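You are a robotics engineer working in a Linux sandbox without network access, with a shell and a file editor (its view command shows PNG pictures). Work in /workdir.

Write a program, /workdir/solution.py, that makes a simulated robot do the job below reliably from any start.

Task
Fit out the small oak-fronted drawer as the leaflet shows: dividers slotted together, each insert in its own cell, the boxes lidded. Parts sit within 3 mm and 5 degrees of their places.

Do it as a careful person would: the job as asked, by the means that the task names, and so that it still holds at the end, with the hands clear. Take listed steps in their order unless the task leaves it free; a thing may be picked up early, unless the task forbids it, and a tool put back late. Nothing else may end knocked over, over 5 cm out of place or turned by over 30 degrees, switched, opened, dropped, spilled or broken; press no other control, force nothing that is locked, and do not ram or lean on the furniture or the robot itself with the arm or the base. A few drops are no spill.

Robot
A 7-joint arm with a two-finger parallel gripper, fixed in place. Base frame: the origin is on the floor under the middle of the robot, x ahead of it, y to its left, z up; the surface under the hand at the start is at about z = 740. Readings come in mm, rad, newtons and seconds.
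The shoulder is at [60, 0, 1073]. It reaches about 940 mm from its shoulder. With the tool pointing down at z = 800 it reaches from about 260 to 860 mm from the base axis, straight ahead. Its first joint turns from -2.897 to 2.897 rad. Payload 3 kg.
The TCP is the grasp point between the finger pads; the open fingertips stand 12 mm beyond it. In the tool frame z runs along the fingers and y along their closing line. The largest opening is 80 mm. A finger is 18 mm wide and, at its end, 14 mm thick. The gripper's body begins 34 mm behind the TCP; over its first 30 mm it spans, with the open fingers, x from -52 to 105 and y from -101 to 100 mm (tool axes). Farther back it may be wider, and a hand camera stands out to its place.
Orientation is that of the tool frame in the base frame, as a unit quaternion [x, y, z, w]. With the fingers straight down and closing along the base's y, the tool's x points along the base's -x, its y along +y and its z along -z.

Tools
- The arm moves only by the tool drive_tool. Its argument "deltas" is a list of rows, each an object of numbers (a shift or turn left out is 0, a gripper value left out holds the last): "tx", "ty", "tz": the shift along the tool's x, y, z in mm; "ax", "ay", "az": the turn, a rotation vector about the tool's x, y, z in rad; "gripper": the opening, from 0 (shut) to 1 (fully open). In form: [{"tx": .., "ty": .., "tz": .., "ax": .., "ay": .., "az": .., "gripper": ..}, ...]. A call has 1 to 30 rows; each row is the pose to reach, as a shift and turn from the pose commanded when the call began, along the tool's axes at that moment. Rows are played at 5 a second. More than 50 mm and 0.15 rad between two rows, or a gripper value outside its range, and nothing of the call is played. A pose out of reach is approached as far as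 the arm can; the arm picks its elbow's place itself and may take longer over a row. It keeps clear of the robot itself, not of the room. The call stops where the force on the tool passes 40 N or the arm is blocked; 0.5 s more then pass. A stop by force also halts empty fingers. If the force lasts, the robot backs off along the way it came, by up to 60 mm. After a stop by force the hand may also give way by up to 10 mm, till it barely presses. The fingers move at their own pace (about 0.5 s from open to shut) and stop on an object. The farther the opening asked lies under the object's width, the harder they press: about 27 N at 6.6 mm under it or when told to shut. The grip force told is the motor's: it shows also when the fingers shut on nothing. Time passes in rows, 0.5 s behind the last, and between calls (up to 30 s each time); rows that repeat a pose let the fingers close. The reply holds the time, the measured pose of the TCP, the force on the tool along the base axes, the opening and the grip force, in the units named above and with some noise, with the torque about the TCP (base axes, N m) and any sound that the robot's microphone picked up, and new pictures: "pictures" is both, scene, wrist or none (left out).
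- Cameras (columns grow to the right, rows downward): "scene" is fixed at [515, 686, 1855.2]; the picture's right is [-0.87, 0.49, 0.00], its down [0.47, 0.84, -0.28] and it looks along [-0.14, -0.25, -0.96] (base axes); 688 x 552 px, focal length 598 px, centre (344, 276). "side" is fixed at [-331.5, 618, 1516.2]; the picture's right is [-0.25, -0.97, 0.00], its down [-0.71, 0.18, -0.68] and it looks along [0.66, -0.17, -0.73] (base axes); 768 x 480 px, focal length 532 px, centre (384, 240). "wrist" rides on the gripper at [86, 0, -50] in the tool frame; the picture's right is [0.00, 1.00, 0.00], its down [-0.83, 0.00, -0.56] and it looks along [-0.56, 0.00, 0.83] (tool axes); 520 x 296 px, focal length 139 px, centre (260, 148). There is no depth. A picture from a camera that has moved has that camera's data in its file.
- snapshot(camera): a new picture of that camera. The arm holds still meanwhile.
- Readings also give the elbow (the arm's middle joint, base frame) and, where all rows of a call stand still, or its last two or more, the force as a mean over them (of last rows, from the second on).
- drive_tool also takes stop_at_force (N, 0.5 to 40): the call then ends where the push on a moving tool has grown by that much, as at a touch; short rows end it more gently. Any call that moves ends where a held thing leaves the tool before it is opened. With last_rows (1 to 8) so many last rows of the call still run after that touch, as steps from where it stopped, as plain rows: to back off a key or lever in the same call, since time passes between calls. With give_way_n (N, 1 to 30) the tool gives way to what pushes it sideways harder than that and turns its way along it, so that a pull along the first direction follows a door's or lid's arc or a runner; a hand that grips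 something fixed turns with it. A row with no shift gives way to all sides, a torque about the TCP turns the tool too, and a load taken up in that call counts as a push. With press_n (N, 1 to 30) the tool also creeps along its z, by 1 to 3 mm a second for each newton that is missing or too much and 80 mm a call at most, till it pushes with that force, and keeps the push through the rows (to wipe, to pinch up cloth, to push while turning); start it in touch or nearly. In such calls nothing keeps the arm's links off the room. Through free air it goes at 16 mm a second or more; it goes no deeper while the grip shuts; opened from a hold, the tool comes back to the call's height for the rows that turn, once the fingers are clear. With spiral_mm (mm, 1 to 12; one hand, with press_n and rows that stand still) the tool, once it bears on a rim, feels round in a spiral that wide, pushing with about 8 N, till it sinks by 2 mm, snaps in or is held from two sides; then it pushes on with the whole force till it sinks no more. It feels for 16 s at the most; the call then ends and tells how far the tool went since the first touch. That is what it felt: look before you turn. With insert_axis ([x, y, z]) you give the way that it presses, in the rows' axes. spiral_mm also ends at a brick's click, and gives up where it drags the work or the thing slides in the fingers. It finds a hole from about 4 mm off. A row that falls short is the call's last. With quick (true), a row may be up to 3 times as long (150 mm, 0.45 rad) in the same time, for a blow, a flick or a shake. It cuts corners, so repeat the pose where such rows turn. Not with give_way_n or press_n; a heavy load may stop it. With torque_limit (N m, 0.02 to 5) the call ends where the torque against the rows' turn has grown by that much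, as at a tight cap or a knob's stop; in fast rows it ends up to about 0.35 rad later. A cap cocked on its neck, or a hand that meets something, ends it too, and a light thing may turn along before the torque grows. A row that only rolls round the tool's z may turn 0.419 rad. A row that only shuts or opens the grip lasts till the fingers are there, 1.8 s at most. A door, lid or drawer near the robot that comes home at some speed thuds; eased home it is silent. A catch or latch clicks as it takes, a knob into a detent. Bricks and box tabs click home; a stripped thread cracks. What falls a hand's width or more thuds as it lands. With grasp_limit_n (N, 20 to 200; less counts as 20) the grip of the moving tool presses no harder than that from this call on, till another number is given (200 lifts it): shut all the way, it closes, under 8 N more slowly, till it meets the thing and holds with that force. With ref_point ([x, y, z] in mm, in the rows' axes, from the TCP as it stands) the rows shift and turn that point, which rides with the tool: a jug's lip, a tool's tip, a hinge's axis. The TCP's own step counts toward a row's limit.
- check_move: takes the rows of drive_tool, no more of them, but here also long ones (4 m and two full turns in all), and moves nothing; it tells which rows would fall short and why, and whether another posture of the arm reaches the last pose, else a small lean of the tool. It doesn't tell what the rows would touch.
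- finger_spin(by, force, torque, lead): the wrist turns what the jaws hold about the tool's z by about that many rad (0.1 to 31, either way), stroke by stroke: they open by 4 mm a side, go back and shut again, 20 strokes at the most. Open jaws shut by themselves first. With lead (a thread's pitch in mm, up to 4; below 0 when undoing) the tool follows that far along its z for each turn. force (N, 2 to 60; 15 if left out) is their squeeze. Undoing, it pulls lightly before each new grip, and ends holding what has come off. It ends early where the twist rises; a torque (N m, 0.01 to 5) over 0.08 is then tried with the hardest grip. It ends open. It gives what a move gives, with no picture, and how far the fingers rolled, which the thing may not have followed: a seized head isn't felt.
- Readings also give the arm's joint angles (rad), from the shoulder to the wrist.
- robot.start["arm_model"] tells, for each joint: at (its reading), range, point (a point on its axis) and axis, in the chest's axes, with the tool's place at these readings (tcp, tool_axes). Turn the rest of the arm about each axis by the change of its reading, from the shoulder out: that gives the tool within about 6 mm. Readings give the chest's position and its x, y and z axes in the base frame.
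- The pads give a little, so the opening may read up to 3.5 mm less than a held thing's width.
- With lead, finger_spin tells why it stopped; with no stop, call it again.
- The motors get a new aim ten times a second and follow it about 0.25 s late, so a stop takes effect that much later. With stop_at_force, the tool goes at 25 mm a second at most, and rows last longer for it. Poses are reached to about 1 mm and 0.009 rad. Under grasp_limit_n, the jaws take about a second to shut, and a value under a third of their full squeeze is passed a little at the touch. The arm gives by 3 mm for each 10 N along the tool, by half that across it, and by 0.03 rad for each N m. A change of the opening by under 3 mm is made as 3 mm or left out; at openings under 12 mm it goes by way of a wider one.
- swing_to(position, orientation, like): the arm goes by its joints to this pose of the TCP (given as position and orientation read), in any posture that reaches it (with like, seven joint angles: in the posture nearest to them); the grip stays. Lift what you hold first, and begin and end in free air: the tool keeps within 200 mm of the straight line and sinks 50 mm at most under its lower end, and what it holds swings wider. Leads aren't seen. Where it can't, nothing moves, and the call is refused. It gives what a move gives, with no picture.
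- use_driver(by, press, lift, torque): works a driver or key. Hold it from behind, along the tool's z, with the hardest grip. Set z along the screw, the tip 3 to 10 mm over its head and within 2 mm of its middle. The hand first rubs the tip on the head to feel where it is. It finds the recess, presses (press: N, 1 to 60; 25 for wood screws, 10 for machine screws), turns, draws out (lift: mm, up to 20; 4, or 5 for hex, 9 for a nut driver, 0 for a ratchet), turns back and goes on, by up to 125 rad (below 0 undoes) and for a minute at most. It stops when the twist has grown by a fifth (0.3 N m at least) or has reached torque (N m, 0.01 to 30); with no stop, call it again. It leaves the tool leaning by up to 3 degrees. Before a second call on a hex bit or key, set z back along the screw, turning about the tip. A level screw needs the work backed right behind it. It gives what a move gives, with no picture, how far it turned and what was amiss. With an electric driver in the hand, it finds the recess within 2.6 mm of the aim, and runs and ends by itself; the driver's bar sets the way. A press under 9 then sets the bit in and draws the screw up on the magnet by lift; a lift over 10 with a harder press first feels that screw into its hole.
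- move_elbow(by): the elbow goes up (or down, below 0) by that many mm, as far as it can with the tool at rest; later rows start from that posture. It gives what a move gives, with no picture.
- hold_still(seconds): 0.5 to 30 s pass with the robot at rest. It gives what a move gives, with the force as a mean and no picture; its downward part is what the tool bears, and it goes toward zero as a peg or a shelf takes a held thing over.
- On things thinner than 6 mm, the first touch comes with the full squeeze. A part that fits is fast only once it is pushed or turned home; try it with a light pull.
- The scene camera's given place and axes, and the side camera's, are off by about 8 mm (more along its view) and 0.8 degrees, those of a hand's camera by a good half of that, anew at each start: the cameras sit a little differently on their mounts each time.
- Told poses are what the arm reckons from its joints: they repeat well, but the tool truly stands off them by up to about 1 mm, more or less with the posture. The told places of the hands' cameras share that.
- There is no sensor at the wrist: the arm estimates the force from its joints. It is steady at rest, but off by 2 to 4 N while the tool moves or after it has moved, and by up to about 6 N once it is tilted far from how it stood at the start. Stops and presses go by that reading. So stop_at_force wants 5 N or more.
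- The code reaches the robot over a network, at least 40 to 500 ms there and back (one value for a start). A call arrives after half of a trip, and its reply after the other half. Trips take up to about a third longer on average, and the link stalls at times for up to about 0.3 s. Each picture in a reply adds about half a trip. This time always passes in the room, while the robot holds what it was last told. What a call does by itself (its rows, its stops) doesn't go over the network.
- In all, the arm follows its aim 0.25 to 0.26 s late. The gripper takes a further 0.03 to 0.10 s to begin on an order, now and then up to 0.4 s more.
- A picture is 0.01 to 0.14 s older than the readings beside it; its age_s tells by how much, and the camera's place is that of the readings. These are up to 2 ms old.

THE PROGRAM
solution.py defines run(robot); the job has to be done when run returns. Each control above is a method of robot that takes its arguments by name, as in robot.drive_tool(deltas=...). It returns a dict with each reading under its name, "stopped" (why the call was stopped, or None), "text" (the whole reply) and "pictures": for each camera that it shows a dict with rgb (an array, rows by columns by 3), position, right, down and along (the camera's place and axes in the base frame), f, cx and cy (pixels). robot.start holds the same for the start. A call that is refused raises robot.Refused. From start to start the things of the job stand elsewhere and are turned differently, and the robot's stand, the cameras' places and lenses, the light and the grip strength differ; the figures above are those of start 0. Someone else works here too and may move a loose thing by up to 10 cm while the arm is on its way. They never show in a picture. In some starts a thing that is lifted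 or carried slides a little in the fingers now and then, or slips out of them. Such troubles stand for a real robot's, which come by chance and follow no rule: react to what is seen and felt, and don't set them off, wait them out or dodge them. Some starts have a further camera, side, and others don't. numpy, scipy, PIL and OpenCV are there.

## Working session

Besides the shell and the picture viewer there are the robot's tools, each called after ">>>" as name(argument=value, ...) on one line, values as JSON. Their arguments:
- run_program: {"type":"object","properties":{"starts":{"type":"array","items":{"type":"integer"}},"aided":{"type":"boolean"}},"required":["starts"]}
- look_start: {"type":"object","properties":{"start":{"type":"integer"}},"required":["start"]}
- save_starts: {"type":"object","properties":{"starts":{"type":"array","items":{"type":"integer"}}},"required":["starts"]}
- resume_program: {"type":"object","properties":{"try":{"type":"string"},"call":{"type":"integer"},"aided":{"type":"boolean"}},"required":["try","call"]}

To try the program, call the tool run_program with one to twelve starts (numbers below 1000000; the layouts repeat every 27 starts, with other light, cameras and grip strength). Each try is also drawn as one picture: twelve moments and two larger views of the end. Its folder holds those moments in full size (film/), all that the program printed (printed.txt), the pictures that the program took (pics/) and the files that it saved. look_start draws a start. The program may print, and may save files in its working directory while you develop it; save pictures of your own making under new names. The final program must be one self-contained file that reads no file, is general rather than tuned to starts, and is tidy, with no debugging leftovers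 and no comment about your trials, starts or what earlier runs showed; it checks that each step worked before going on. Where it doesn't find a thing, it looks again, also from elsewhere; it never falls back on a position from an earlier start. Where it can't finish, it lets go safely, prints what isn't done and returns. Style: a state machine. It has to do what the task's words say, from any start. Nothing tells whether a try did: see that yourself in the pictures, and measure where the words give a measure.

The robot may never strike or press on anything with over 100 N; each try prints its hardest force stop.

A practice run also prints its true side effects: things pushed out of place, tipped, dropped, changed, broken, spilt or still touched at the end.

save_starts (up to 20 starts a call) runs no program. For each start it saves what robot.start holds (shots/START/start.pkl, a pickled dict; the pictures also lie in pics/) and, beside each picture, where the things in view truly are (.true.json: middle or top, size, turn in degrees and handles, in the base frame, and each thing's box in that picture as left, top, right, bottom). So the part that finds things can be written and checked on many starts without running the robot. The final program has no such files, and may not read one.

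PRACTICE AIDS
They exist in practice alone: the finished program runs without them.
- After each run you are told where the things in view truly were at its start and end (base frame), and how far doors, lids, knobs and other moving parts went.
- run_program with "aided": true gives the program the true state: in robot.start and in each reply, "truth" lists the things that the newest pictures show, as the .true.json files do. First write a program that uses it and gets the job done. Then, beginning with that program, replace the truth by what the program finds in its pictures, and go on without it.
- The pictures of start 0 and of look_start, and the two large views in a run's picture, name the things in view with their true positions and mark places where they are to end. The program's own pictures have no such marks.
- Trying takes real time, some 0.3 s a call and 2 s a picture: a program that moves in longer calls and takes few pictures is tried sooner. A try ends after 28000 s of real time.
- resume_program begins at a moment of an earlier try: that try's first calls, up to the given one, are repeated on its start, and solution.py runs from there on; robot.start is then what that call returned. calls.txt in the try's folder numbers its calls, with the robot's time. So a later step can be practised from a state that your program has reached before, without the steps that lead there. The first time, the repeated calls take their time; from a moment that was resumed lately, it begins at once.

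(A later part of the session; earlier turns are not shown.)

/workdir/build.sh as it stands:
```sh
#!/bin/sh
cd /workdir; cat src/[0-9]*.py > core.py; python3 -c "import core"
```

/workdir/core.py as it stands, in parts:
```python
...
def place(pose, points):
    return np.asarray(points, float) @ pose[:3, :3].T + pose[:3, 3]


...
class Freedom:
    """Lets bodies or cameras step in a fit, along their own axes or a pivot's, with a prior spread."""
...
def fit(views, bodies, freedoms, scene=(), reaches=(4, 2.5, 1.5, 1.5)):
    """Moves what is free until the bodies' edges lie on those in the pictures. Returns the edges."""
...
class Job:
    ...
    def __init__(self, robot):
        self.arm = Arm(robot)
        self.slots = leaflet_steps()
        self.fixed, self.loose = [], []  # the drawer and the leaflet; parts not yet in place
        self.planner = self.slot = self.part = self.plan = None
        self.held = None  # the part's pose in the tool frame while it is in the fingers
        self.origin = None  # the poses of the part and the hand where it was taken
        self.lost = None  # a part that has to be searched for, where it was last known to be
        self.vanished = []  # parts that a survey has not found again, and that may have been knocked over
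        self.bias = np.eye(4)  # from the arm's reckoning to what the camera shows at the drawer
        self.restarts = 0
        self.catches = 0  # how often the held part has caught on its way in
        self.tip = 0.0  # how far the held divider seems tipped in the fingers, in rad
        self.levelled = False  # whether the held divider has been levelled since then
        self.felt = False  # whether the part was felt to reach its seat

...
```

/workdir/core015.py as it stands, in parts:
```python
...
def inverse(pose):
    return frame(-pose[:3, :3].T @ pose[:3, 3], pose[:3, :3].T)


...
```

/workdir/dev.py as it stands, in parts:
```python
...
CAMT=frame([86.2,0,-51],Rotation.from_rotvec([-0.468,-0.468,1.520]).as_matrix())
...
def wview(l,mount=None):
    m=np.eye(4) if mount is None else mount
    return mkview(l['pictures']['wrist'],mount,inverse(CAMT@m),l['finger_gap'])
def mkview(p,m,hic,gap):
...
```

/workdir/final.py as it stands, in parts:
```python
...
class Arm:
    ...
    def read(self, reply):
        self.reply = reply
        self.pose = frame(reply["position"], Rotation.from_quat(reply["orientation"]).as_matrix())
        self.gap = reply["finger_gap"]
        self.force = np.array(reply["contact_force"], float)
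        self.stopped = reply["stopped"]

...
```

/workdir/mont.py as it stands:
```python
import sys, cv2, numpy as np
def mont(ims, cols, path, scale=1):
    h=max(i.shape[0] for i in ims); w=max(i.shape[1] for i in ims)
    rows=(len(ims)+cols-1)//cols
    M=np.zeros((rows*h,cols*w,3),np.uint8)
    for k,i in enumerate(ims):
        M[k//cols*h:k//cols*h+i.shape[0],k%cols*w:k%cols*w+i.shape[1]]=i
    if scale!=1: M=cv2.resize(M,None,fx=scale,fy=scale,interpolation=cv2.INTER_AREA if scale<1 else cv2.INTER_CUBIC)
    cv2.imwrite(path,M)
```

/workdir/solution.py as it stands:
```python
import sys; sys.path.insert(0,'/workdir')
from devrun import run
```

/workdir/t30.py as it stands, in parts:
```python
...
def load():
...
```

```bash
cd /workdir && cat final.sh; cp final.py solution.py; cmp final.py solution.py && wc -l solution.py; grep -n "dbg\|DEV\|devlog\|show(\|dump(\|open(\|truth\|pickle" solution.py; awk 'length>120' solution.py | wc -l; head -20 solution.py; grep -n "# " solution.py | grep -v "# ----" | sed 's/^\([0-9]*\):.*# /\1: /' | cut -c1-130; (cd /tmp && mkdir -p iso && cp /workdir/solution.py iso/ && cd iso && python -c "import solution; print(solution.run)"); python - <<'E'
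import ast,re
s=open('/workdir/solution.py').read(); t=ast.parse(s)
names=[n.name for n in ast.walk(t) if isinstance(n,(ast.FunctionDef,ast.ClassDef))]+[x.id for n in t.body if isinstance(n,ast.Assign) for g in n.targets for x in ast.walk(g) if isinstance(x,ast.Name)]
print('unused:',[n for n in names if len(re.findall(r'\b'+n+r'\b',s))<2])
for f in ast.walk(t):
    if isinstance(f,ast.FunctionDef):
        st={x.id for x in ast.walk(f) if isinstance(x,ast.Name) and isinstance(x.ctx,ast.Store)}; ld={x.id for x in ast.walk(f) if isinstance(x,ast.Name) and isinstance(x.ctx,ast.Load)}
        u=(st|{a.arg for a in f.args.args})-ld-{'_','self'}
        if u: print(f.name,u)
E
```

```text
#!/bin/sh
# builds the self-contained program
cd /workdir; ./build.sh; cat src/00_head.txt > final.py; grep -v '#DEV' core.py >> final.py; python3 -c "import final" && awk 'length>120{print FILENAME": "FNR" too long"}' final.py; wc -l final.py; python3 -m pyflakes final.py 2>/dev/null
1994 solution.py
0
"""Fits out the oak-fronted drawer as its leaflet shows.

Things are found by fitting models of their edges to the wrist camera's pictures. A state machine (Job) takes the
leaflet's steps in turn: it grasps a part, measures it in the fingers and its seat in the same picture, lowers it by
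touch and checks it by sight. A part that slips, catches or has been moved is found again and taken anew.
Lengths are in mm, poses are 4 x 4 matrices, and angles are in degrees unless they are part of a step.
"""
import copy
import itertools
from typing import NamedTuple

import cv2
import numpy as np
from numpy.linalg import inv as inverse
from scipy.spatial.transform import Rotation

TABLE = 740.0


# ----------------------------------------------------------------- geometry
114: colour: points, each with the way that has to be up for it to count, if any
115: point, tangent, direction of the brighter side, length
117: points on the surface
230: where its eased edges are seen
382: of a part that may lie in any way
383: of a camera as told
384: of the wrist camera once its mount is known
401: what moves with the hand and blocks the view: poses in the tool frame, and boxes
553: Ranges of lightness, log(red / green) and log(blue / green), each against the table's.
685: a thin outline may match by one side alone
834: Ways in which a part can move between two fingers: along them, downward, and round their closing line.
888: the wrist camera's rough place in the tool frame
947: from the wrist camera's told pose to its true one, once that is known
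950: the pose last commanded, from which rows are reckoned
951: how many readings bear it out
1012: of the lowest point: above the oak front and the cups
1014: for a part that has toppled
1015: on an edge of its foot, from where a part falls upright
1043: of the grasp point over the part's foot
1046: toward the camera, which then sees a divider's end or notch
1047: along the closing line, to pinch a wall
1048: of the open fingers against the part, which tips up as they shut
1049: the height about which it tips
1050: how far off its middle the part may be held to reach it
1051: the most that it may be let go above its seat; below 0 the grip is not for seating it
1052: 90 or -90 for a divider that lies on that face, and is taken by its edges
1091: shut fingers on a divider that lies flat
1092: Where a divider can be laid flat on the oak front: along it, or across one of its corners (x and yaw).
1099: the open hand in the part's frame
1100: and the shut hand
1102: of the part against its goal, by its symmetry
1104: where to set the part down, if it cannot go to its seat at once
1186: hand poses at which a grasp has failed: taken only for want of better ones
1187: hand poses that the arm has fallen short of
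1188: for each kind, the last place on the table or in the rack that a part was taken from
1328: Rounds of looks for loose parts: x and y in the drawer's frame, distance, and yaw against the bearing.
1332: Places round the seat to look at a held part from, in mm toward the camera and sideways.
1334: How far an insert is set off its computed place, along and across, each time that it has caught on its way in.
1336: of a divider across its grooves, as it enters them
1338: rad, of a divider in the fingers
1352: the drawer and the leaflet; parts not yet in place
1354: the part's pose in the tool frame while it is in the fingers
1355: the poses of the part and the hand where it was taken
1356: a part that has to be searched for, where it was last known to be
1357: parts that a survey has not found again, and that may have been knocked over
1358: from the arm's reckoning to what the camera shows at the drawer
1360: how often the held part has caught on its way in
1361: how far the held divider seems tipped in the fingers, in rad
1362: whether the held divider has been levelled since then
1363: whether the part was felt to reach its seat
1730: Closing fingers centre the part, and square it unless it is round where they meet it.
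1904: An end that hangs on a wall takes little force, but bends the wrist and tips the divider in the fingers.
<function run at 0x7f6b2c3e02c0>
unused: ['__str__']
divider_in_hand {'seen'}
edges_from {'eye'}
sight {'seen'}
```

```bash
cd /workdir && cat > final.sh <<'E'
#!/bin/sh
# builds the self-contained program
cd /workdir; ./build.sh; cat src/00_head.txt > final.py
grep -v '#DEV' core.py | sed 's/seen = fit(\[view\], \[body\], \[Freedom(\[body\], (0, 0.4/fit([view], [body], [Freedom([body], (0, 0.4/; s/seen = fit(views, \[self.drawer/fit(views, [self.drawer/' >> final.py
python3 -c "import final" && awk 'length>120{print FILENAME": "FNR" too long"}' final.py; wc -l final.py
E
sed -i 's/^        self.restarts = 0$/        self.restarts = 0  # how often the calibration has failed/' src/70_job.py && ./final.sh; diff final.py solution.py; cp final.py solution.py; md5sum solution.py
```

```text
1994 final.py
873c873
<     fit([view], [body], [Freedom([body], (0, 0.4, 0, 0.002, 0.04, 0.004), pivot)], reaches=(3, 2.5, 2, 1.5))
---
>     seen = fit([view], [body], [Freedom([body], (0, 0.4, 0, 0.002, 0.04, 0.004), pivot)], reaches=(3, 2.5, 2, 1.5))
1359c1359
<         self.restarts = 0  # how often the calibration has failed
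---
>         self.restarts = 0
1541c1541
<         fit(views, [self.drawer, *dividers, *boxes], freedoms, self.others(self.part))
---
>         seen = fit(views, [self.drawer, *dividers, *boxes], freedoms, self.others(self.part))
9a33d59f1163f93e75d73044da6c6c05  solution.py
```

>>> run_program(starts=[3000,3002,3004,3006,3008,3010,3012,3014,3016,3018,3020,3022])

```text
start 3000: the program ran to its end; ended at 680 s after 271 calls; force stops 0; side effects: none; picture: runs/040_start3000/film.png
truly, at the start (base frame, mm): long divider middle [179.0, 670.0, 766.0], turned 45.0 degrees; long divider middle [268.0, 581.0, 766.0], turned 45.0 degrees; short divider middle [149.0, 699.0, 766.0], turned 45.0 degrees; short divider middle [209.0, 640.0, 766.0], turned 45.0 degrees; short divider middle [238.0, 610.0, 766.0], turned 45.0 degrees; walnut box middle [778.0, 456.0, 768.0], turned 102.0 degrees; walnut lid middle [478.0, 172.0, 754.0], turned -45.0 degrees; walnut box middle [714.0, 214.0, 768.0], turned -30.0 degrees; walnut lid middle [527.0, 110.0, 754.0], turned 144.0 degrees; walnut box middle [855.0, 107.0, 768.0], turned 103.0 degrees; walnut lid middle [596.0, 54.0, 754.0], turned -61.0 degrees; steel brush cup middle [627.0, 310.0, 783.0], turned 99.0 degrees; cherry lipstick block middle [587.0, 195.0, 774.0], turned -24.0 degrees; steel brush cup middle [814.0, 238.0, 783.0], turned -46.0 degrees; cherry lipstick block middle [720.0, -8.0, 774.0], turned -33.0 degrees; black ring stand middle [663.0, 113.0, 776.0], turned 141.0 degrees
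truly, at the end (base frame, mm): long divider middle [408.0, 409.0, 768.0], turned 134.0 degrees; long divider middle [455.0, 455.0, 768.0], turned 135.0 degrees; short divider middle [478.0, 385.0, 768.0], turned 45.0 degrees; short divider middle [385.0, 479.0, 768.0], turned -135.0 degrees; short divider middle [432.0, 432.0, 768.0], turned -135.0 degrees; walnut box middle [408.0, 454.0, 776.0], turned -135.0 degrees; walnut lid middle [409.0, 363.0, 811.0], turned -46.0 degrees; walnut box middle [408.0, 363.0, 776.0], turned 44.0 degrees; walnut lid middle [408.0, 454.0, 811.0], turned -135.0 degrees; walnut box middle [501.0, 360.0, 776.0], turned -135.0 degrees; walnut lid middle [501.0, 360.0, 811.0], turned -45.0 degrees; steel brush cup middle [410.0, 549.0, 791.0], turned 140.0 degrees; cherry lipstick block middle [456.0, 502.0, 782.0], turned 44.0 degrees; steel brush cup middle [548.0, 407.0, 791.0], turned -24.0 degrees; cherry lipstick block middle [501.0, 454.0, 782.0], turned 44.0 degrees; black ring stand middle [316.0, 456.0, 784.0], turned -135.0 degrees
Placed the long divider at (0, -33).
Placed the long divider at (0, 33).
Placed the short divider at (66, 0).
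Placed the short divider at (0, 0).
Placed the short divider at (-66, 0).
Placed the box at (33, -66).
Placed the box at (99, 0).
Placed the box at (-33, 0).
Placed the lid at (33, -66).
Placed the lid at (99, 0).
Placed the lid at (-33, 0).
Placed the stand at (-99, -66).
Placed the block at (-33, 66).
Placed the block at (33, 66).
Placed the cup at (-99, 66).
Placed the cup at (99, 66).
The drawer is fitted out.

start 3002: the program ran to its end; ended at 817 s after 280 calls; force stops 0; side effects: none; picture: runs/040_start3002/film.png
truly, at the start (base frame, mm): long divider middle [37.0, 740.0, 766.0], turned 45.0 degrees; long divider middle [127.0, 651.0, 766.0], turned 45.0 degrees; short divider middle [8.0, 770.0, 766.0], turned 45.0 degrees; short divider middle [67.0, 711.0, 766.0], turned 45.0 degrees; short divider middle [97.0, 681.0, 766.0], turned 45.0 degrees; walnut box middle [428.0, 609.0, 768.0], turned 105.0 degrees; walnut lid middle [154.0, 383.0, 754.0], turned 40.0 degrees; walnut box middle [513.0, 224.0, 768.0], turned -71.0 degrees; walnut lid middle [268.0, 270.0, 754.0], turned -138.0 degrees; walnut box middle [713.0, 454.0, 768.0], turned -14.0 degrees; walnut lid middle [552.0, 110.0, 754.0], turned -66.0 degrees; steel brush cup middle [522.0, 371.0, 783.0], turned -29.0 degrees; cherry lipstick block middle [564.0, 491.0, 774.0], turned -21.0 degrees; steel brush cup middle [697.0, 177.0, 783.0], turned 1.0 degrees; cherry lipstick block middle [447.0, 319.0, 774.0], turned 111.0 degrees; black ring stand middle [353.0, 229.0, 776.0], turned 95.0 degrees
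truly, at the end (base frame, mm): long divider middle [268.0, 480.0, 768.0], turned 135.0 degrees; long divider middle [314.0, 527.0, 768.0], turned 135.0 degrees; short divider middle [338.0, 457.0, 768.0], turned -135.0 degrees; short divider middle [245.0, 550.0, 768.0], turned -135.0 degrees; short divider middle [291.0, 504.0, 768.0], turned -135.0 degrees; walnut box middle [362.0, 434.0, 776.0], turned -135.0 degrees; walnut lid middle [270.0, 527.0, 811.0], turned 135.0 degrees; walnut box middle [266.0, 434.0, 776.0], turned -135.0 degrees; walnut lid middle [362.0, 434.0, 811.0], turned -45.0 degrees; walnut box middle [269.0, 527.0, 776.0], turned 45.0 degrees; walnut lid middle [267.0, 434.0, 811.0], turned -45.0 degrees; steel brush cup middle [269.0, 621.0, 791.0], turned 12.0 degrees; cherry lipstick block middle [361.0, 527.0, 782.0], turned -45.0 degrees; steel brush cup middle [408.0, 481.0, 791.0], turned 14.0 degrees; cherry lipstick block middle [315.0, 573.0, 782.0], turned 135.0 degrees; black ring stand middle [175.0, 527.0, 784.0], turned 135.0 degrees
Placed the long divider at (0, -33).
Placed the long divider at (0, 33).
Placed the short divider at (66, 0).
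Placed the short divider at (0, 0).
Placed the short divider at (-66, 0).
Placed the box at (33, -66).
Placed the box at (99, 0).
Placed the box at (-33, 0).
Placed the lid at (33, -66).
Placed the lid at (99, 0).
Placed the lid at (-33, 0).
Placed the stand at (-99, -66).
Placed the block at (-33, 66).
Placed the block at (33, 66).
Placed the cup at (-99, 66).
Placed the cup at (99, 66).
The drawer is fitted out.

start 3004: the program ran to its end; ended at 864 s after 317 calls; force stops 0; side effects: none; picture: runs/040_start3004/film.png
truly, at the start (base frame, mm): long divider middle [179.0, 740.0, 766.0], turned 45.0 degrees; long divider middle [268.0, 651.0, 766.0], turned 45.0 degrees; short divider middle [149.0, 770.0, 766.0], turned 45.0 degrees; short divider middle [209.0, 711.0, 766.0], turned 45.0 degrees; short divider middle [238.0, 681.0, 766.0], turned 45.0 degrees; walnut box middle [492.0, 245.0, 768.0], turned -72.0 degrees; walnut lid middle [397.0, 282.0, 754.0], turned 63.0 degrees; walnut box middle [714.0, 436.0, 768.0], turned -47.0 degrees; walnut lid middle [561.0, 170.0, 754.0], turned -75.0 degrees; walnut box middle [772.0, 230.0, 768.0], turned 10.0 degrees; walnut lid middle [643.0, 51.0, 754.0], turned -80.0 degrees; steel brush cup middle [723.0, 105.0, 783.0], turned 122.0 degrees; cherry lipstick block middle [584.0, 338.0, 774.0], turned 106.0 degrees; steel brush cup middle [834.0, 401.0, 783.0], turned 169.0 degrees; cherry lipstick block middle [870.0, 176.0, 774.0], turned -133.0 degrees; black ring stand middle [625.0, 248.0, 776.0], turned -59.0 degrees
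truly, at the end (base frame, mm): long divider middle [455.0, 525.0, 768.0], turned -45.0 degrees; long divider middle [408.0, 479.0, 768.0], turned 135.0 degrees; short divider middle [478.0, 455.0, 768.0], turned -136.0 degrees; short divider middle [385.0, 549.0, 768.0], turned -135.0 degrees; short divider middle [432.0, 502.0, 768.0], turned -135.0 degrees; walnut box middle [408.0, 431.0, 776.0], turned -135.0 degrees; walnut lid middle [410.0, 525.0, 811.0], turned 44.0 degrees; walnut box middle [501.0, 431.0, 776.0], turned 45.0 degrees; walnut lid middle [409.0, 432.0, 811.0], turned -45.0 degrees; walnut box middle [410.0, 525.0, 776.0], turned 134.0 degrees; walnut lid middle [500.0, 431.0, 811.0], turned -45.0 degrees; steel brush cup middle [411.0, 619.0, 791.0], turned 179.0 degrees; cherry lipstick block middle [457.0, 571.0, 782.0], turned 135.0 degrees; steel brush cup middle [549.0, 477.0, 791.0], turned -116.0 degrees; cherry lipstick block middle [503.0, 525.0, 782.0], turned 134.0 degrees; black ring stand middle [316.0, 525.0, 784.0], turned -45.0 degrees
Placed the long divider at (0, -33).
Placed the long divider at (0, 33).
Placed the short divider at (66, 0).
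Placed the short divider at (0, 0).
Placed the short divider at (-66, 0).
Placed the box at (33, -66).
Placed the box at (99, 0).
Placed the box at (-33, 0).
Placed the lid at (33, -66).
Placed the lid at (99, 0).
Placed the lid at (-33, 0).
Placed the stand at (-99, -66).
Placed the block at (-33, 66).
Placed the block at (33, 66).
Placed the cup at (-99, 66).
Placed the cup at (99, 66).
The drawer is fitted out.

start 3006: the program ran to its end; ended at 695 s after 266 calls; force stops 0; side effects: none; picture: runs/040_start3006/film.png
truly, at the start (base frame, mm): long divider middle [38.0, 740.0, 766.0], turned 45.0 degrees; long divider middle [127.0, 651.0, 766.0], turned 45.0 degrees; short divider middle [8.0, 770.0, 766.0], turned 45.0 degrees; short divider middle [67.0, 711.0, 766.0], turned 45.0 degrees; short divider middle [97.0, 681.0, 766.0], turned 45.0 degrees; walnut box middle [587.0, 85.0, 768.0], turned -70.0 degrees; walnut lid middle [132.0, 404.0, 754.0], turned 50.0 degrees; walnut box middle [501.0, 279.0, 768.0], turned 103.0 degrees; walnut lid middle [375.0, 266.0, 754.0], turned -38.0 degrees; walnut box middle [546.0, 182.0, 768.0], turned -51.0 degrees; walnut lid middle [697.0, 187.0, 754.0], turned 126.0 degrees; steel brush cup middle [514.0, 521.0, 783.0], turned -89.0 degrees; cherry lipstick block middle [743.0, 499.0, 774.0], turned -98.0 degrees; steel brush cup middle [414.0, 153.0, 783.0], turned 108.0 degrees; cherry lipstick block middle [717.0, 344.0, 774.0], turned -74.0 degrees; black ring stand middle [485.0, 391.0, 776.0], turned 138.0 degrees
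truly, at the end (base frame, mm): long divider middle [268.0, 479.0, 768.0], turned 135.0 degrees; long divider middle [315.0, 526.0, 768.0], turned 135.0 degrees; short divider middle [339.0, 456.0, 768.0], turned -135.0 degrees; short divider middle [245.0, 549.0, 768.0], turned -135.0 degrees; short divider middle [292.0, 503.0, 768.0], turned -135.0 degrees; walnut box middle [270.0, 526.0, 776.0], turned 45.0 degrees; walnut lid middle [270.0, 526.0, 811.0], turned 136.0 degrees; walnut box middle [269.0, 431.0, 776.0], turned 45.0 degrees; walnut lid middle [269.0, 431.0, 811.0], turned -45.0 degrees; walnut box middle [362.0, 432.0, 776.0], turned 45.0 degrees; walnut lid middle [362.0, 431.0, 811.0], turned 135.0 degrees; steel brush cup middle [269.0, 619.0, 791.0], turned -75.0 degrees; cherry lipstick block middle [363.0, 525.0, 782.0], turned 45.0 degrees; steel brush cup middle [409.0, 479.0, 791.0], turned 123.0 degrees; cherry lipstick block middle [316.0, 572.0, 782.0], turned -45.0 degrees; black ring stand middle [175.0, 525.0, 784.0], turned 135.0 degrees
Placed the long divider at (0, -33).
Placed the long divider at (0, 33).
Placed the short divider at (66, 0).
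Placed the short divider at (0, 0).
Placed the short divider at (-66, 0).
Placed the box at (33, -66).
Placed the box at (99, 0).
Placed the box at (-33, 0).
Placed the lid at (33, -66).
Placed the lid at (99, 0).
Placed the lid at (-33, 0).
Placed the stand at (-99, -66).
Placed the block at (-33, 66).
Placed the block at (33, 66).
Placed the cup at (-99, 66).
Placed the cup at (99, 66).
The drawer is fitted out.

start 3008: the program ran to its end; ended at 721 s after 294 calls; force stops 0; side effects: none; picture: runs/040_start3008/film.png
truly, at the start (base frame, mm): long divider middle [108.0, 599.0, 766.0], turned 45.0 degrees; long divider middle [197.0, 510.0, 766.0], turned 45.0 degrees; short divider middle [78.0, 629.0, 766.0], turned 45.0 degrees; short divider middle [138.0, 569.0, 766.0], turned 45.0 degrees; short divider middle [168.0, 540.0, 766.0], turned 45.0 degrees; walnut box middle [530.0, 192.0, 768.0], turned 139.0 degrees; walnut lid middle [440.0, 67.0, 754.0], turned -22.0 degrees; walnut box middle [721.0, 328.0, 768.0], turned 71.0 degrees; walnut lid middle [651.0, 134.0, 754.0], turned -84.0 degrees; walnut box middle [654.0, -83.0, 768.0], turned 95.0 degrees; walnut lid middle [515.0, -3.0, 754.0], turned -56.0 degrees; steel brush cup middle [439.0, 524.0, 783.0], turned -152.0 degrees; cherry lipstick block middle [781.0, 204.0, 774.0], turned 48.0 degrees; steel brush cup middle [785.0, 80.0, 783.0], turned -145.0 degrees; cherry lipstick block middle [593.0, 42.0, 774.0], turned -42.0 degrees; black ring stand middle [589.0, 278.0, 776.0], turned -52.0 degrees
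truly, at the end (base frame, mm): long divider middle [340.0, 339.0, 768.0], turned 134.0 degrees; long divider middle [387.0, 386.0, 768.0], turned 134.0 degrees; short divider middle [410.0, 315.0, 768.0], turned 45.0 degrees; short divider middle [317.0, 410.0, 768.0], turned -135.0 degrees; short divider middle [364.0, 363.0, 768.0], turned -135.0 degrees; walnut box middle [339.0, 292.0, 776.0], turned 134.0 degrees; walnut lid middle [339.0, 292.0, 811.0], turned 44.0 degrees; walnut box middle [433.0, 291.0, 776.0], turned 134.0 degrees; walnut lid middle [433.0, 291.0, 811.0], turned -45.0 degrees; walnut box middle [341.0, 386.0, 776.0], turned -135.0 degrees; walnut lid middle [341.0, 386.0, 811.0], turned -45.0 degrees; steel brush cup middle [340.0, 479.0, 791.0], turned -144.0 degrees; cherry lipstick block middle [433.0, 385.0, 782.0], turned 45.0 degrees; steel brush cup middle [479.0, 338.0, 791.0], turned -127.0 degrees; cherry lipstick block middle [387.0, 432.0, 782.0], turned 44.0 degrees; black ring stand middle [247.0, 386.0, 784.0], turned -45.0 degrees
Placed the long divider at (0, -33).
Placed the long divider at (0, 33).
Placed the short divider at (66, 0).
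Placed the short divider at (0, 0).
Placed the short divider at (-66, 0).
Placed the box at (33, -66).
Placed the box at (99, 0).
Placed the box at (-33, 0).
Placed the lid at (33, -66).
Placed the lid at (99, 0).
Placed the lid at (-33, 0).
Placed the stand at (-99, -66).
Placed the block at (-33, 66).
Placed the block at (33, 66).
Placed the cup at (-99, 66).
Placed the cup at (99, 66).
The drawer is fitted out.

start 3010: the program ran to its end; ended at 704 s after 280 calls; force stops 0; side effects: none; picture: runs/040_start3010/film.png
truly, at the start (base frame, mm): long divider middle [214.0, 634.0, 766.0], turned 45.0 degrees; long divider middle [303.0, 545.0, 766.0], turned 45.0 degrees; short divider middle [185.0, 664.0, 766.0], turned 45.0 degrees; short divider middle [244.0, 605.0, 766.0], turned 45.0 degrees; short divider middle [274.0, 575.0, 766.0], turned 45.0 degrees; walnut box middle [764.0, 248.0, 768.0], turned 69.0 degrees; walnut lid middle [520.0, 151.0, 754.0], turned -45.0 degrees; walnut box middle [661.0, 287.0, 768.0], turned -38.0 degrees; walnut lid middle [603.0, 81.0, 754.0], turned -60.0 degrees; walnut box middle [797.0, 152.0, 768.0], turned -32.0 degrees; walnut lid middle [708.0, -61.0, 754.0], turned -28.0 degrees; steel brush cup middle [730.0, 337.0, 783.0], turned -43.0 degrees; cherry lipstick block middle [596.0, 193.0, 774.0], turned -52.0 degrees; steel brush cup middle [931.0, 234.0, 783.0], turned 109.0 degrees; cherry lipstick block middle [737.0, 50.0, 774.0], turned 20.0 degrees; black ring stand middle [889.0, 108.0, 776.0], turned 155.0 degrees
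truly, at the end (base frame, mm): long divider middle [443.0, 372.0, 768.0], turned 135.0 degrees; long divider middle [490.0, 419.0, 768.0], turned 135.0 degrees; short divider middle [513.0, 349.0, 768.0], turned 45.0 degrees; short divider middle [420.0, 443.0, 768.0], turned -135.0 degrees; short divider middle [467.0, 396.0, 768.0], turned 45.0 degrees; walnut box middle [442.0, 325.0, 776.0], turned 45.0 degrees; walnut lid middle [538.0, 326.0, 811.0], turned -45.0 degrees; walnut box middle [443.0, 419.0, 776.0], turned -45.0 degrees; walnut lid middle [442.0, 325.0, 811.0], turned -45.0 degrees; walnut box middle [538.0, 326.0, 776.0], turned 45.0 degrees; walnut lid middle [443.0, 418.0, 811.0], turned 45.0 degrees; steel brush cup middle [444.0, 512.0, 791.0], turned -13.0 degrees; cherry lipstick block middle [490.0, 466.0, 782.0], turned -45.0 degrees; steel brush cup middle [583.0, 372.0, 791.0], turned 142.0 degrees; cherry lipstick block middle [537.0, 419.0, 782.0], turned 45.0 degrees; black ring stand middle [350.0, 419.0, 784.0], turned -135.0 degrees
Placed the long divider at (0, -33).
Placed the long divider at (0, 33).
Placed the short divider at (66, 0).
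Placed the short divider at (0, 0).
Placed the short divider at (-66, 0).
Placed the box at (33, -66).
Placed the box at (99, 0).
Placed the box at (-33, 0).
Placed the lid at (33, -66).
Placed the lid at (99, 0).
Placed the lid at (-33, 0).
Placed the stand at (-99, -66).
Placed the block at (-33, 66).
Placed the block at (33, 66).
Placed the cup at (-99, 66).
Placed the cup at (99, 66).
The drawer is fitted out.

start 3012: the program ran to its end; ended at 725 s after 274 calls; force stops 0; side effects: none; picture: runs/040_start3012/film.png
truly, at the start (base frame, mm): long divider middle [285.0, 634.0, 766.0], turned 45.0 degrees; long divider middle [374.0, 545.0, 766.0], turned 45.0 degrees; short divider middle [255.0, 664.0, 766.0], turned 45.0 degrees; short divider middle [315.0, 605.0, 766.0], turned 45.0 degrees; short divider middle [344.0, 575.0, 766.0], turned 45.0 degrees; walnut box middle [702.0, 271.0, 768.0], turned -45.0 degrees; walnut lid middle [579.0, 110.0, 754.0], turned -75.0 degrees; walnut box middle [738.0, 140.0, 768.0], turned 45.0 degrees; walnut lid middle [848.0, 11.0, 754.0], turned -123.0 degrees; walnut box middle [766.0, -55.0, 768.0], turned -10.0 degrees; walnut lid middle [681.0, 55.0, 754.0], turned 0.0 degrees; steel brush cup middle [886.0, 347.0, 783.0], turned -67.0 degrees; cherry lipstick block middle [652.0, 174.0, 774.0], turned -54.0 degrees; steel brush cup middle [922.0, 211.0, 783.0], turned 175.0 degrees; cherry lipstick block middle [826.0, 158.0, 774.0], turned -48.0 degrees; black ring stand middle [809.0, 291.0, 776.0], turned -147.0 degrees
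truly, at the end (base frame, mm): long divider middle [514.0, 372.0, 768.0], turned 135.0 degrees; long divider middle [561.0, 419.0, 768.0], turned 135.0 degrees; short divider middle [584.0, 349.0, 768.0], turned 45.0 degrees; short divider middle [492.0, 442.0, 768.0], turned 45.0 degrees; short divider middle [538.0, 395.0, 768.0], turned 45.0 degrees; walnut box middle [514.0, 325.0, 776.0], turned -135.0 degrees; walnut lid middle [515.0, 324.0, 811.0], turned -45.0 degrees; walnut box middle [609.0, 326.0, 776.0], turned 135.0 degrees; walnut lid middle [514.0, 419.0, 811.0], turned -46.0 degrees; walnut box middle [514.0, 419.0, 776.0], turned -46.0 degrees; walnut lid middle [609.0, 325.0, 811.0], turned 45.0 degrees; steel brush cup middle [655.0, 372.0, 791.0], turned -26.0 degrees; cherry lipstick block middle [562.0, 465.0, 782.0], turned -45.0 degrees; steel brush cup middle [514.0, 512.0, 791.0], turned 148.0 degrees; cherry lipstick block middle [608.0, 418.0, 782.0], turned -45.0 degrees; black ring stand middle [422.0, 418.0, 784.0], turned -46.0 degrees
Placed the long divider at (0, -33).
Placed the long divider at (0, 33).
Placed the short divider at (66, 0).
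Placed the short divider at (0, 0).
Placed the short divider at (-66, 0).
Placed the box at (33, -66).
Placed the box at (99, 0).
Placed the box at (-33, 0).
Placed the lid at (33, -66).
Placed the lid at (99, 0).
Placed the lid at (-33, 0).
Placed the stand at (-99, -66).
Placed the block at (-33, 66).
Placed the block at (33, 66).
Placed the cup at (-99, 66).
Placed the cup at (99, 66).
The drawer is fitted out.

start 3014: the program ran to its end; ended at 924 s after 298 calls; force stops 0; side effects: none; picture: runs/040_start3014/film.png
truly, at the start (base frame, mm): long divider middle [38.0, 740.0, 766.0], turned 45.0 degrees; long divider middle [127.0, 651.0, 766.0], turned 45.0 degrees; short divider middle [8.0, 770.0, 766.0], turned 45.0 degrees; short divider middle [67.0, 711.0, 766.0], turned 45.0 degrees; short divider middle [97.0, 681.0, 766.0], turned 45.0 degrees; walnut box middle [530.0, 430.0, 768.0], turned 79.0 degrees; walnut lid middle [131.0, 408.0, 754.0], turned -42.0 degrees; walnut box middle [352.0, 245.0, 768.0], turned 120.0 degrees; walnut lid middle [591.0, 338.0, 754.0], turned 142.0 degrees; walnut box middle [659.0, 279.0, 768.0], turned 156.0 degrees; walnut lid middle [508.0, 222.0, 754.0], turned -176.0 degrees; steel brush cup middle [653.0, 458.0, 783.0], turned -4.0 degrees; cherry lipstick block middle [721.0, 201.0, 774.0], turned 179.0 degrees; steel brush cup middle [721.0, 387.0, 783.0], turned -132.0 degrees; cherry lipstick block middle [640.0, 90.0, 774.0], turned -149.0 degrees; black ring stand middle [438.0, 289.0, 776.0], turned -40.0 degrees
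truly, at the end (base frame, mm): long divider middle [268.0, 479.0, 768.0], turned 135.0 degrees; long divider middle [315.0, 526.0, 768.0], turned 135.0 degrees; short divider middle [338.0, 455.0, 768.0], turned -135.0 degrees; short divider middle [245.0, 549.0, 768.0], turned -135.0 degrees; short divider middle [292.0, 502.0, 768.0], turned -135.0 degrees; walnut box middle [268.0, 525.0, 776.0], turned 46.0 degrees; walnut lid middle [267.0, 525.0, 811.0], turned 47.0 degrees; walnut box middle [268.0, 431.0, 776.0], turned 45.0 degrees; walnut lid middle [361.0, 431.0, 811.0], turned 135.0 degrees; walnut box middle [361.0, 431.0, 776.0], turned -135.0 degrees; walnut lid middle [268.0, 431.0, 811.0], turned -135.0 degrees; steel brush cup middle [269.0, 619.0, 791.0], turned 43.0 degrees; cherry lipstick block middle [315.0, 572.0, 782.0], turned -135.0 degrees; steel brush cup middle [409.0, 478.0, 791.0], turned -121.0 degrees; cherry lipstick block middle [362.0, 525.0, 782.0], turned -135.0 degrees; black ring stand middle [176.0, 526.0, 784.0], turned 45.0 degrees
Placed the long divider at (0, -33).
Placed the long divider at (0, 33).
Placed the short divider at (66, 0).
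Placed the short divider at (0, 0).
Placed the short divider at (-66, 0).
Placed the box at (33, -66).
Placed the box at (99, 0).
Placed the box at (-33, 0).
Placed the lid at (33, -66).
Placed the lid at (99, 0).
Placed the lid at (-33, 0).
Placed the stand at (-99, -66).
Placed the block at (-33, 66).
Placed the block at (33, 66).
Placed the cup at (-99, 66).
Placed the cup at (99, 66).
Placed the stand at (-99, -66).
The drawer is fitted out.

start 3016: the program ran to its end; ended at 821 s after 295 calls; force stops 0; side effects: none; picture: runs/040_start3016/film.png
truly, at the start (base frame, mm): long divider middle [108.0, 740.0, 766.0], turned 45.0 degrees; long divider middle [197.0, 651.0, 766.0], turned 45.0 degrees; short divider middle [79.0, 770.0, 766.0], turned 45.0 degrees; short divider middle [138.0, 711.0, 766.0], turned 45.0 degrees; short divider middle [168.0, 681.0, 766.0], turned 45.0 degrees; walnut box middle [626.0, 453.0, 768.0], turned 117.0 degrees; walnut lid middle [491.0, 178.0, 754.0], turned 46.0 degrees; walnut box middle [332.0, 282.0, 768.0], turned -152.0 degrees; walnut lid middle [643.0, 218.0, 754.0], turned -160.0 degrees; walnut box middle [732.0, 324.0, 768.0], turned -71.0 degrees; walnut lid middle [558.0, 97.0, 754.0], turned -28.0 degrees; steel brush cup middle [733.0, 536.0, 783.0], turned 105.0 degrees; cherry lipstick block middle [417.0, 220.0, 774.0], turned -51.0 degrees; steel brush cup middle [805.0, 259.0, 783.0], turned 131.0 degrees; cherry lipstick block middle [642.0, 47.0, 774.0], turned 55.0 degrees; black ring stand middle [539.0, 245.0, 776.0], turned -50.0 degrees
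truly, at the end (base frame, mm): long divider middle [341.0, 482.0, 768.0], turned 135.0 degrees; long divider middle [388.0, 528.0, 768.0], turned 135.0 degrees; short divider middle [411.0, 458.0, 768.0], turned -135.0 degrees; short divider middle [318.0, 551.0, 768.0], turned -135.0 degrees; short divider middle [365.0, 505.0, 768.0], turned -135.0 degrees; walnut box middle [341.0, 434.0, 776.0], turned 45.0 degrees; walnut lid middle [342.0, 434.0, 811.0], turned 45.0 degrees; walnut box middle [341.0, 527.0, 776.0], turned -45.0 degrees; walnut lid middle [433.0, 434.0, 811.0], turned -135.0 degrees; walnut box middle [434.0, 434.0, 776.0], turned -45.0 degrees; walnut lid middle [341.0, 527.0, 811.0], turned 45.0 degrees; steel brush cup middle [482.0, 481.0, 791.0], turned 128.0 degrees; cherry lipstick block middle [388.0, 574.0, 782.0], turned -45.0 degrees; steel brush cup middle [341.0, 620.0, 791.0], turned 172.0 degrees; cherry lipstick block middle [434.0, 527.0, 782.0], turned 135.0 degrees; black ring stand middle [248.0, 527.0, 784.0], turned 45.0 degrees
Placed the long divider at (0, -33).
Placed the long divider at (0, 33).
Placed the short divider at (66, 0).
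Placed the short divider at (0, 0).
Placed the short divider at (-66, 0).
Placed the box at (33, -66).
Placed the box at (99, 0).
Placed the box at (-33, 0).
Placed the lid at (33, -66).
Placed the lid at (99, 0).
Placed the lid at (-33, 0).
Placed the stand at (-99, -66).
Placed the block at (-33, 66).
Placed the block at (33, 66).
Placed the cup at (-99, 66).
Placed the cup at (99, 66).
The drawer is fitted out.

start 3018: the program ran to its end; ended at 917 s after 309 calls; force stops 0; side effects: none; picture: runs/040_start3018/film.png
truly, at the start (base frame, mm): long divider middle [250.0, 599.0, 766.0], turned 45.0 degrees; long divider middle [339.0, 510.0, 766.0], turned 45.0 degrees; short divider middle [220.0, 629.0, 766.0], turned 45.0 degrees; short divider middle [279.0, 569.0, 766.0], turned 45.0 degrees; short divider middle [309.0, 540.0, 766.0], turned 45.0 degrees; walnut box middle [798.0, 283.0, 768.0], turned -169.0 degrees; walnut lid middle [462.0, 142.0, 754.0], turned -37.0 degrees; walnut box middle [822.0, 184.0, 768.0], turned -43.0 degrees; walnut lid middle [668.0, 86.0, 754.0], turned -41.0 degrees; walnut box middle [750.0, -127.0, 768.0], turned -47.0 degrees; walnut lid middle [743.0, 29.0, 754.0], turned -95.0 degrees; steel brush cup middle [823.0, -49.0, 783.0], turned 3.0 degrees; cherry lipstick block middle [581.0, 123.0, 774.0], turned 22.0 degrees; steel brush cup middle [894.0, 14.0, 783.0], turned 59.0 degrees; cherry lipstick block middle [917.0, 119.0, 774.0], turned 152.0 degrees; black ring stand middle [676.0, 235.0, 776.0], turned -63.0 degrees
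truly, at the end (base frame, mm): long divider middle [478.0, 336.0, 768.0], turned 135.0 degrees; long divider middle [525.0, 382.0, 768.0], turned 135.0 degrees; short divider middle [549.0, 312.0, 768.0], turned 45.0 degrees; short divider middle [455.0, 406.0, 768.0], turned 45.0 degrees; short divider middle [502.0, 359.0, 768.0], turned 45.0 degrees; walnut box middle [477.0, 382.0, 776.0], turned 45.0 degrees; walnut lid middle [476.0, 382.0, 811.0], turned 45.0 degrees; walnut box middle [573.0, 289.0, 776.0], turned 45.0 degrees; walnut lid middle [478.0, 291.0, 811.0], turned 45.0 degrees; walnut box middle [478.0, 290.0, 776.0], turned -45.0 degrees; walnut lid middle [572.0, 289.0, 811.0], turned -44.0 degrees; steel brush cup middle [478.0, 476.0, 791.0], turned 49.0 degrees; cherry lipstick block middle [526.0, 429.0, 782.0], turned 45.0 degrees; steel brush cup middle [618.0, 335.0, 791.0], turned 116.0 degrees; cherry lipstick block middle [572.0, 383.0, 782.0], turned 135.0 degrees; black ring stand middle [384.0, 383.0, 784.0], turned -45.0 degrees
Placed the long divider at (0, -33).
Placed the long divider at (0, 33).
Placed the short divider at (66, 0).
Placed the short divider at (0, 0).
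Placed the short divider at (-66, 0).
Placed the box at (33, -66).
Placed the box at (99, 0).
Placed the box at (-33, 0).
Placed the lid at (33, -66).
Placed the lid at (99, 0).
Placed the lid at (-33, 0).
Placed the stand at (-99, -66).
Placed the block at (-33, 66).
Placed the block at (33, 66).
Placed the cup at (-99, 66).
Placed the cup at (99, 66).
The drawer is fitted out.

start 3020: the program ran to its end; ended at 706 s after 278 calls; force stops 0; side effects: none; picture: runs/040_start3020/film.png
truly, at the start (base frame, mm): long divider middle [108.0, 740.0, 766.0], turned 45.0 degrees; long divider middle [197.0, 651.0, 766.0], turned 45.0 degrees; short divider middle [79.0, 770.0, 766.0], turned 45.0 degrees; short divider middle [138.0, 711.0, 766.0], turned 45.0 degrees; short divider middle [168.0, 681.0, 766.0], turned 45.0 degrees; walnut box middle [589.0, 332.0, 768.0], turned 15.0 degrees; walnut lid middle [257.0, 356.0, 754.0], turned 50.0 degrees; walnut box middle [815.0, 437.0, 768.0], turned 146.0 degrees; walnut lid middle [596.0, 168.0, 754.0], turned -145.0 degrees; walnut box middle [667.0, 252.0, 768.0], turned 133.0 degrees; walnut lid middle [707.0, 130.0, 754.0], turned 92.0 degrees; steel brush cup middle [657.0, 427.0, 783.0], turned -49.0 degrees; cherry lipstick block middle [455.0, 291.0, 774.0], turned -38.0 degrees; steel brush cup middle [518.0, 566.0, 783.0], turned 40.0 degrees; cherry lipstick block middle [648.0, 44.0, 774.0], turned 21.0 degrees; black ring stand middle [403.0, 227.0, 776.0], turned -36.0 degrees
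truly, at the end (base frame, mm): long divider middle [341.0, 480.0, 768.0], turned 135.0 degrees; long divider middle [387.0, 527.0, 768.0], turned 135.0 degrees; short divider middle [411.0, 457.0, 768.0], turned -135.0 degrees; short divider middle [318.0, 550.0, 768.0], turned -135.0 degrees; short divider middle [364.0, 503.0, 768.0], turned -135.0 degrees; walnut box middle [341.0, 432.0, 776.0], turned -45.0 degrees; walnut lid middle [341.0, 526.0, 811.0], turned 135.0 degrees; walnut box middle [341.0, 526.0, 776.0], turned -135.0 degrees; walnut lid middle [341.0, 432.0, 811.0], turned -135.0 degrees; walnut box middle [434.0, 433.0, 776.0], turned -135.0 degrees; walnut lid middle [434.0, 432.0, 811.0], turned 135.0 degrees; steel brush cup middle [481.0, 480.0, 791.0], turned -44.0 degrees; cherry lipstick block middle [388.0, 573.0, 782.0], turned -45.0 degrees; steel brush cup middle [341.0, 620.0, 791.0], turned 79.0 degrees; cherry lipstick block middle [434.0, 526.0, 782.0], turned 45.0 degrees; black ring stand middle [248.0, 526.0, 784.0], turned 45.0 degrees
Placed the long divider at (0, -33).
Placed the long divider at (0, 33).
Placed the short divider at (66, 0).
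Placed the short divider at (0, 0).
Placed the short divider at (-66, 0).
Placed the box at (33, -66).
Placed the box at (99, 0).
Placed the box at (-33, 0).
Placed the lid at (33, -66).
Placed the lid at (99, 0).
Placed the lid at (-33, 0).
Placed the stand at (-99, -66).
Placed the block at (-33, 66).
Placed the block at (33, 66).
Placed the cup at (-99, 66).
Placed the cup at (99, 66).
The drawer is fitted out.

start 3022: the program ran to its end; ended at 827 s after 297 calls; force stops 0; side effects: none; picture: runs/040_start3022/film.png
truly, at the start (base frame, mm): long divider middle [179.0, 740.0, 766.0], turned 45.0 degrees; long divider middle [268.0, 651.0, 766.0], turned 45.0 degrees; short divider middle [149.0, 770.0, 766.0], turned 45.0 degrees; short divider middle [209.0, 711.0, 766.0], turned 45.0 degrees; short divider middle [238.0, 681.0, 766.0], turned 45.0 degrees; walnut box middle [767.0, 416.0, 768.0], turned 62.0 degrees; walnut lid middle [339.0, 353.0, 754.0], turned 41.0 degrees; walnut box middle [676.0, 309.0, 768.0], turned -58.0 degrees; walnut lid middle [576.0, 282.0, 754.0], turned -50.0 degrees; walnut box middle [786.0, 248.0, 768.0], turned 18.0 degrees; walnut lid middle [598.0, 71.0, 754.0], turned -134.0 degrees; steel brush cup middle [679.0, 495.0, 783.0], turned -45.0 degrees; cherry lipstick block middle [608.0, 377.0, 774.0], turned -67.0 degrees; steel brush cup middle [841.0, 329.0, 783.0], turned 164.0 degrees; cherry lipstick block middle [735.0, 70.0, 774.0], turned -72.0 degrees; black ring stand middle [642.0, 213.0, 776.0], turned -115.0 degrees
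truly, at the end (base frame, mm): long divider middle [411.0, 482.0, 768.0], turned 135.0 degrees; long divider middle [458.0, 528.0, 768.0], turned 135.0 degrees; short divider middle [480.0, 458.0, 768.0], turned -135.0 degrees; short divider middle [388.0, 552.0, 768.0], turned -135.0 degrees; short divider middle [434.0, 505.0, 768.0], turned -135.0 degrees; walnut box middle [412.0, 528.0, 776.0], turned 45.0 degrees; walnut lid middle [413.0, 528.0, 811.0], turned 135.0 degrees; walnut box middle [409.0, 435.0, 776.0], turned -45.0 degrees; walnut lid middle [409.0, 435.0, 811.0], turned -45.0 degrees; walnut box middle [505.0, 435.0, 776.0], turned 135.0 degrees; walnut lid middle [505.0, 434.0, 811.0], turned -135.0 degrees; steel brush cup middle [411.0, 621.0, 791.0], turned -30.0 degrees; cherry lipstick block middle [458.0, 574.0, 782.0], turned -45.0 degrees; steel brush cup middle [552.0, 481.0, 791.0], turned -157.0 degrees; cherry lipstick block middle [505.0, 528.0, 782.0], turned -45.0 degrees; black ring stand middle [317.0, 528.0, 784.0], turned -45.0 degrees
Placed the long divider at (0, -33).
Placed the long divider at (0, 33).
Placed the short divider at (66, 0).
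Placed the short divider at (0, 0).
Placed the short divider at (-66, 0).
Placed the box at (33, -66).
Placed the box at (99, 0).
Placed the box at (-33, 0).
Placed the lid at (33, -66).
Placed the lid at (99, 0).
Placed the lid at (-33, 0).
Placed the stand at (-99, -66).
Placed the block at (-33, 66).
Placed the block at (33, 66).
Placed the cup at (-99, 66).
Placed the cup at (99, 66).
The drawer is fitted out.
```

```bash
cd /workdir && ls runs/040_start3014 | head; head -5 runs/040_start3014/calls.txt | cut -c1-200; tail -22 runs/040_start3014/calls.txt | cut -c1-140; cat > t73.py <<'E'
import numpy as np
# true end places (x, y, yaw) copied from the run's reply; order: 2 long, 3 short, (box, lid) x 3, cup, block, cup, block, stand
D={3000:"408 409 134 455 455 135 478 385 45 385 479 -135 432 432 -135 408 454 -135 409 363 -46 408 363 44 408 454 -135 501 360 -135 501 360 -45 410 549 0 456 502 44 548 407 0 501 454 44 316 456 -135",
3002:"268 480 135 314 527 135 338 457 -135 245 550 -135 291 504 -135 362 434 -135 270 527 135 266 434 -135 362 434 -45 269 527 45 267 434 -45 269 621 0 361 527 -45 408 481 0 315 573 135 175 527 135",
3004:"455 525 -45 408 479 135 478 455 -136 385 549 -135 432 502 -135 408 431 -135 410 525 44 501 431 45 409 432 -45 410 525 134 500 431 -45 411 619 0 457 571 135 549 477 0 503 525 134 316 525 -45",
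3006:"268 479 135 315 526 135 339 456 -135 245 549 -135 292 503 -135 270 526 45 270 526 136 269 431 45 269 431 -45 362 432 45 362 431 135 269 619 0 363 525 45 409 479 0 316 572 -45 175 525 135",
3008:"340 339 134 387 386 134 410 315 45 317 410 -135 364 363 -135 339 292 134 339 292 44 433 291 134 433 291 -45 341 386 -135 341 386 -45 340 479 0 433 385 45 479 338 0 387 432 44 247 386 -45",
3010:"443 372 135 490 419 135 513 349 45 420 443 -135 467 396 45 442 325 45 538 326 -45 443 419 -45 442 325 -45 538 326 45 443 418 45 444 512 0 490 466 -45 583 372 0 537 419 45 350 419 -135",
3012:"514 372 135 561 419 135 584 349 45 492 442 45 538 395 45 514 325 -135 515 324 -45 609 326 135 514 419 -46 514 419 -46 609 325 45 655 372 0 562 465 -45 514 512 0 608 418 -45 422 418 -46",
3014:"268 479 135 315 526 135 338 455 -135 245 549 -135 292 502 -135 268 525 46 267 525 47 268 431 45 361 431 135 361 431 -135 268 431 -135 269 619 0 315 572 -135 409 478 0 362 525 -135 176 526 45",
3016:"341 482 135 388 528 135 411 458 -135 318 551 -135 365 505 -135 341 434 45 342 434 45 341 527 -45 433 434 -135 434 434 -45 341 527 45 482 481 0 388 574 -45 341 620 0 434 527 135 248 527 45",
3018:"478 336 135 525 382 135 549 312 45 455 406 45 502 359 45 477 382 45 476 382 45 573 289 45 478 291 45 478 290 -45 572 289 -44 478 476 0 526 429 45 618 335 0 572 383 135 384 383 -45",
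3020:"341 480 135 387 527 135 411 457 -135 318 550 -135 364 503 -135 341 432 -45 341 526 135 341 526 -135 341 432 -135 434 433 -135 434 432 135 481 480 0 388 573 -45 341 620 0 434 526 45 248 526 45",
3022:"411 482 135 458 528 135 480 458 -135 388 552 -135 434 505 -135 412 528 45 413 528 135 409 435 -45 409 435 -45 505 435 135 505 434 -135 411 621 0 458 574 -45 552 481 0 505 528 -45 317 528 -45"}
RACK={3000:(209,640),3002:(67,711),3004:(209,711),3006:(67,711),3008:(138,569),3010:(244,605),3012:(315,605),3014:(67,711),3016:(138,711),3018:(279,569),3020:(138,711),3022:(209,711)}
K='L L S S S b l b l b l c k c k s'.split()
B=[(33,-66),(99,0),(-33,0)]; G=dict(L=[(0,-33),(0,33)],S=[(66,0),(0,0),(-66,0)],b=B,l=B,c=[(-99,66),(99,66)],k=[(-33,66),(33,66)],s=[(-99,-66)])
for s,t in D.items():
    a=np.array(t.split(),float).reshape(-1,3); c=a[:5,:2].mean(0); y=-45+np.mean((a[:5,2]-45+45)%90-45); r=np.radians(y)
    P=(a[:,:2]-c)@np.array([[np.cos(r),-np.sin(r)],[np.sin(r),np.cos(r)]]); used=set(); e=[]
    for k,p in zip(K,P):
        d=np.linalg.norm(np.array(G[k])-p,axis=1); used.add((k,d.argmin())); e.append(d.min())
    ang=[abs((w-y+45)%90-45) for k,w in zip(K,a[:,2]) if k!='c']
    print(s,len(used),'worst mm %.1f (%s) deg %.1f drawer shift %.1f'%(max(e),K[int(np.argmax(e))],max(ang),np.linalg.norm(c-RACK[s]-(223.5,-208.5))))
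E
python t73.py
```

```text
calls.txt
film
film.png
pics
printed.txt
solution.py
1 8.6 s drive_tool
2 14.5 s drive_tool
3 19.1 s drive_tool
4 22.1 s drive_tool
5 26.5 s drive_tool
277 842.9 s drive_tool
278 843.4 s snapshot
279 845.5 s drive_tool
280 847.3 s drive_tool
281 851.5 s drive_tool
282 855.1 s drive_tool
283 859.2 s drive_tool
284 861.1 s drive_tool
285 862.9 s drive_tool
286 864.3 s drive_tool
287 868.2 s drive_tool
288 873.9 s drive_tool
289 878.5 s drive_tool
290 884.9 s drive_tool
291 888.4 s drive_tool
292 892.1 s drive_tool
293 895.8 s drive_tool
294 899.5 s drive_tool
295 914.0 s drive_tool
296 916.0 s drive_tool
297 920.5 s drive_tool
298 924.0 s drive_tool
3000 16 worst mm 1.8 (b) deg 0.8 drawer shift 1.0
3002 16 worst mm 2.1 (l) deg 0.0 drawer shift 1.3
3004 16 worst mm 2.3 (c) deg 0.8 drawer shift 1.0
3006 16 worst mm 1.7 (b) deg 1.0 drawer shift 1.3
3008 16 worst mm 1.2 (c) deg 0.6 drawer shift 3.0
3010 16 worst mm 1.5 (b) deg 0.0 drawer shift 1.1
3012 16 worst mm 1.5 (l) deg 1.0 drawer shift 1.3
3014 16 worst mm 1.4 (l) deg 2.0 drawer shift 1.1
3016 16 worst mm 1.8 (l) deg 0.0 drawer shift 3.9
3018 16 worst mm 2.5 (l) deg 1.0 drawer shift 1.7
3020 16 worst mm 1.4 (l) deg 0.0 drawer shift 2.8
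3022 16 worst mm 2.2 (l) deg 0.0 drawer shift 3.0
```

```bash
cd /workdir && ls runs/040_start3014/pics | head -4; cat > t74.py <<'E'
from dev import *
import glob,json,os
def patch(rgb,f,cx,cy):
    P=np.stack(np.meshgrid([10.],np.linspace(-26,26,40),np.linspace(-26,11,28),indexing='ij'),-1)[0].transpose(1,0,2)
    l=place(inverse(CAMT),P); uv=np.array([cx,cy])+f*l[...,:2]/l[...,2:]
    g=np.log(rgb.astype('f4').mean(2)+10); big=np.stack(np.meshgrid(np.linspace(uv[...,0].min()-14,uv[...,0].max()+14,72),np.linspace(uv[...,1].min()-12,uv[...,1].max()+12,56)),-1).astype('f4')
    return cv2.remap(g,big[...,0],big[...,1],cv2.INTER_LINEAR),cv2.remap(rgb[...,::-1].copy(),big[...,0],big[...,1],cv2.INTER_LINEAR)
T=[]
for s in ('039_start237','039_start243','038_start225','039_start244'):
    for _,_,l in pickle.load(open(f'runs/{s}/log.pkl','rb')):
        p=(l.get('pictures') or {}).get('wrist')
        if p and l.get('finger_gap',9)<1: T.append(patch(p['rgb'],p['f'],p['cx'],p['cy'])[0][12:-12,20:-20])
print(len(T)); rows=[]
for d in sorted(glob.glob('runs/040_*')):
    c=[]
    for f in sorted(glob.glob(d+'/pics/*wrist*.png')):
        j=json.load(open(f[:-4]+'.json')); j=j.get('camera',j) if isinstance(j.get('camera',0),dict) else j
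        g,im=patch(cv2.imread(f)[...,::-1],j.get('f',139),j.get('cx',260),j.get('cy',148))
        c.append((max(cv2.matchTemplate(g,t,cv2.TM_CCOEFF_NORMED).max() for t in T),os.path.basename(f)[:3],im))
    c.sort(key=lambda x:-x[0]); r=[]
    for sc,n,im in c[:5]:
        im=cv2.resize(im[::-1,::-1],None,fx=2,fy=2); cv2.putText(im,f'{d[-4:]} {n} {sc:.2f}',(1,11),0,.4,(0,0,255),1); r.append(im)
    rows.append(np.hstack(r))
cv2.imwrite('v/a.png',np.hstack([np.vstack(rows[:6]),np.vstack(rows[6:])]))
E
rm -f v/a.png; python t74.py
```

```text
000_scene.json
000_scene.png
000_side.json
000_side.png
6
```

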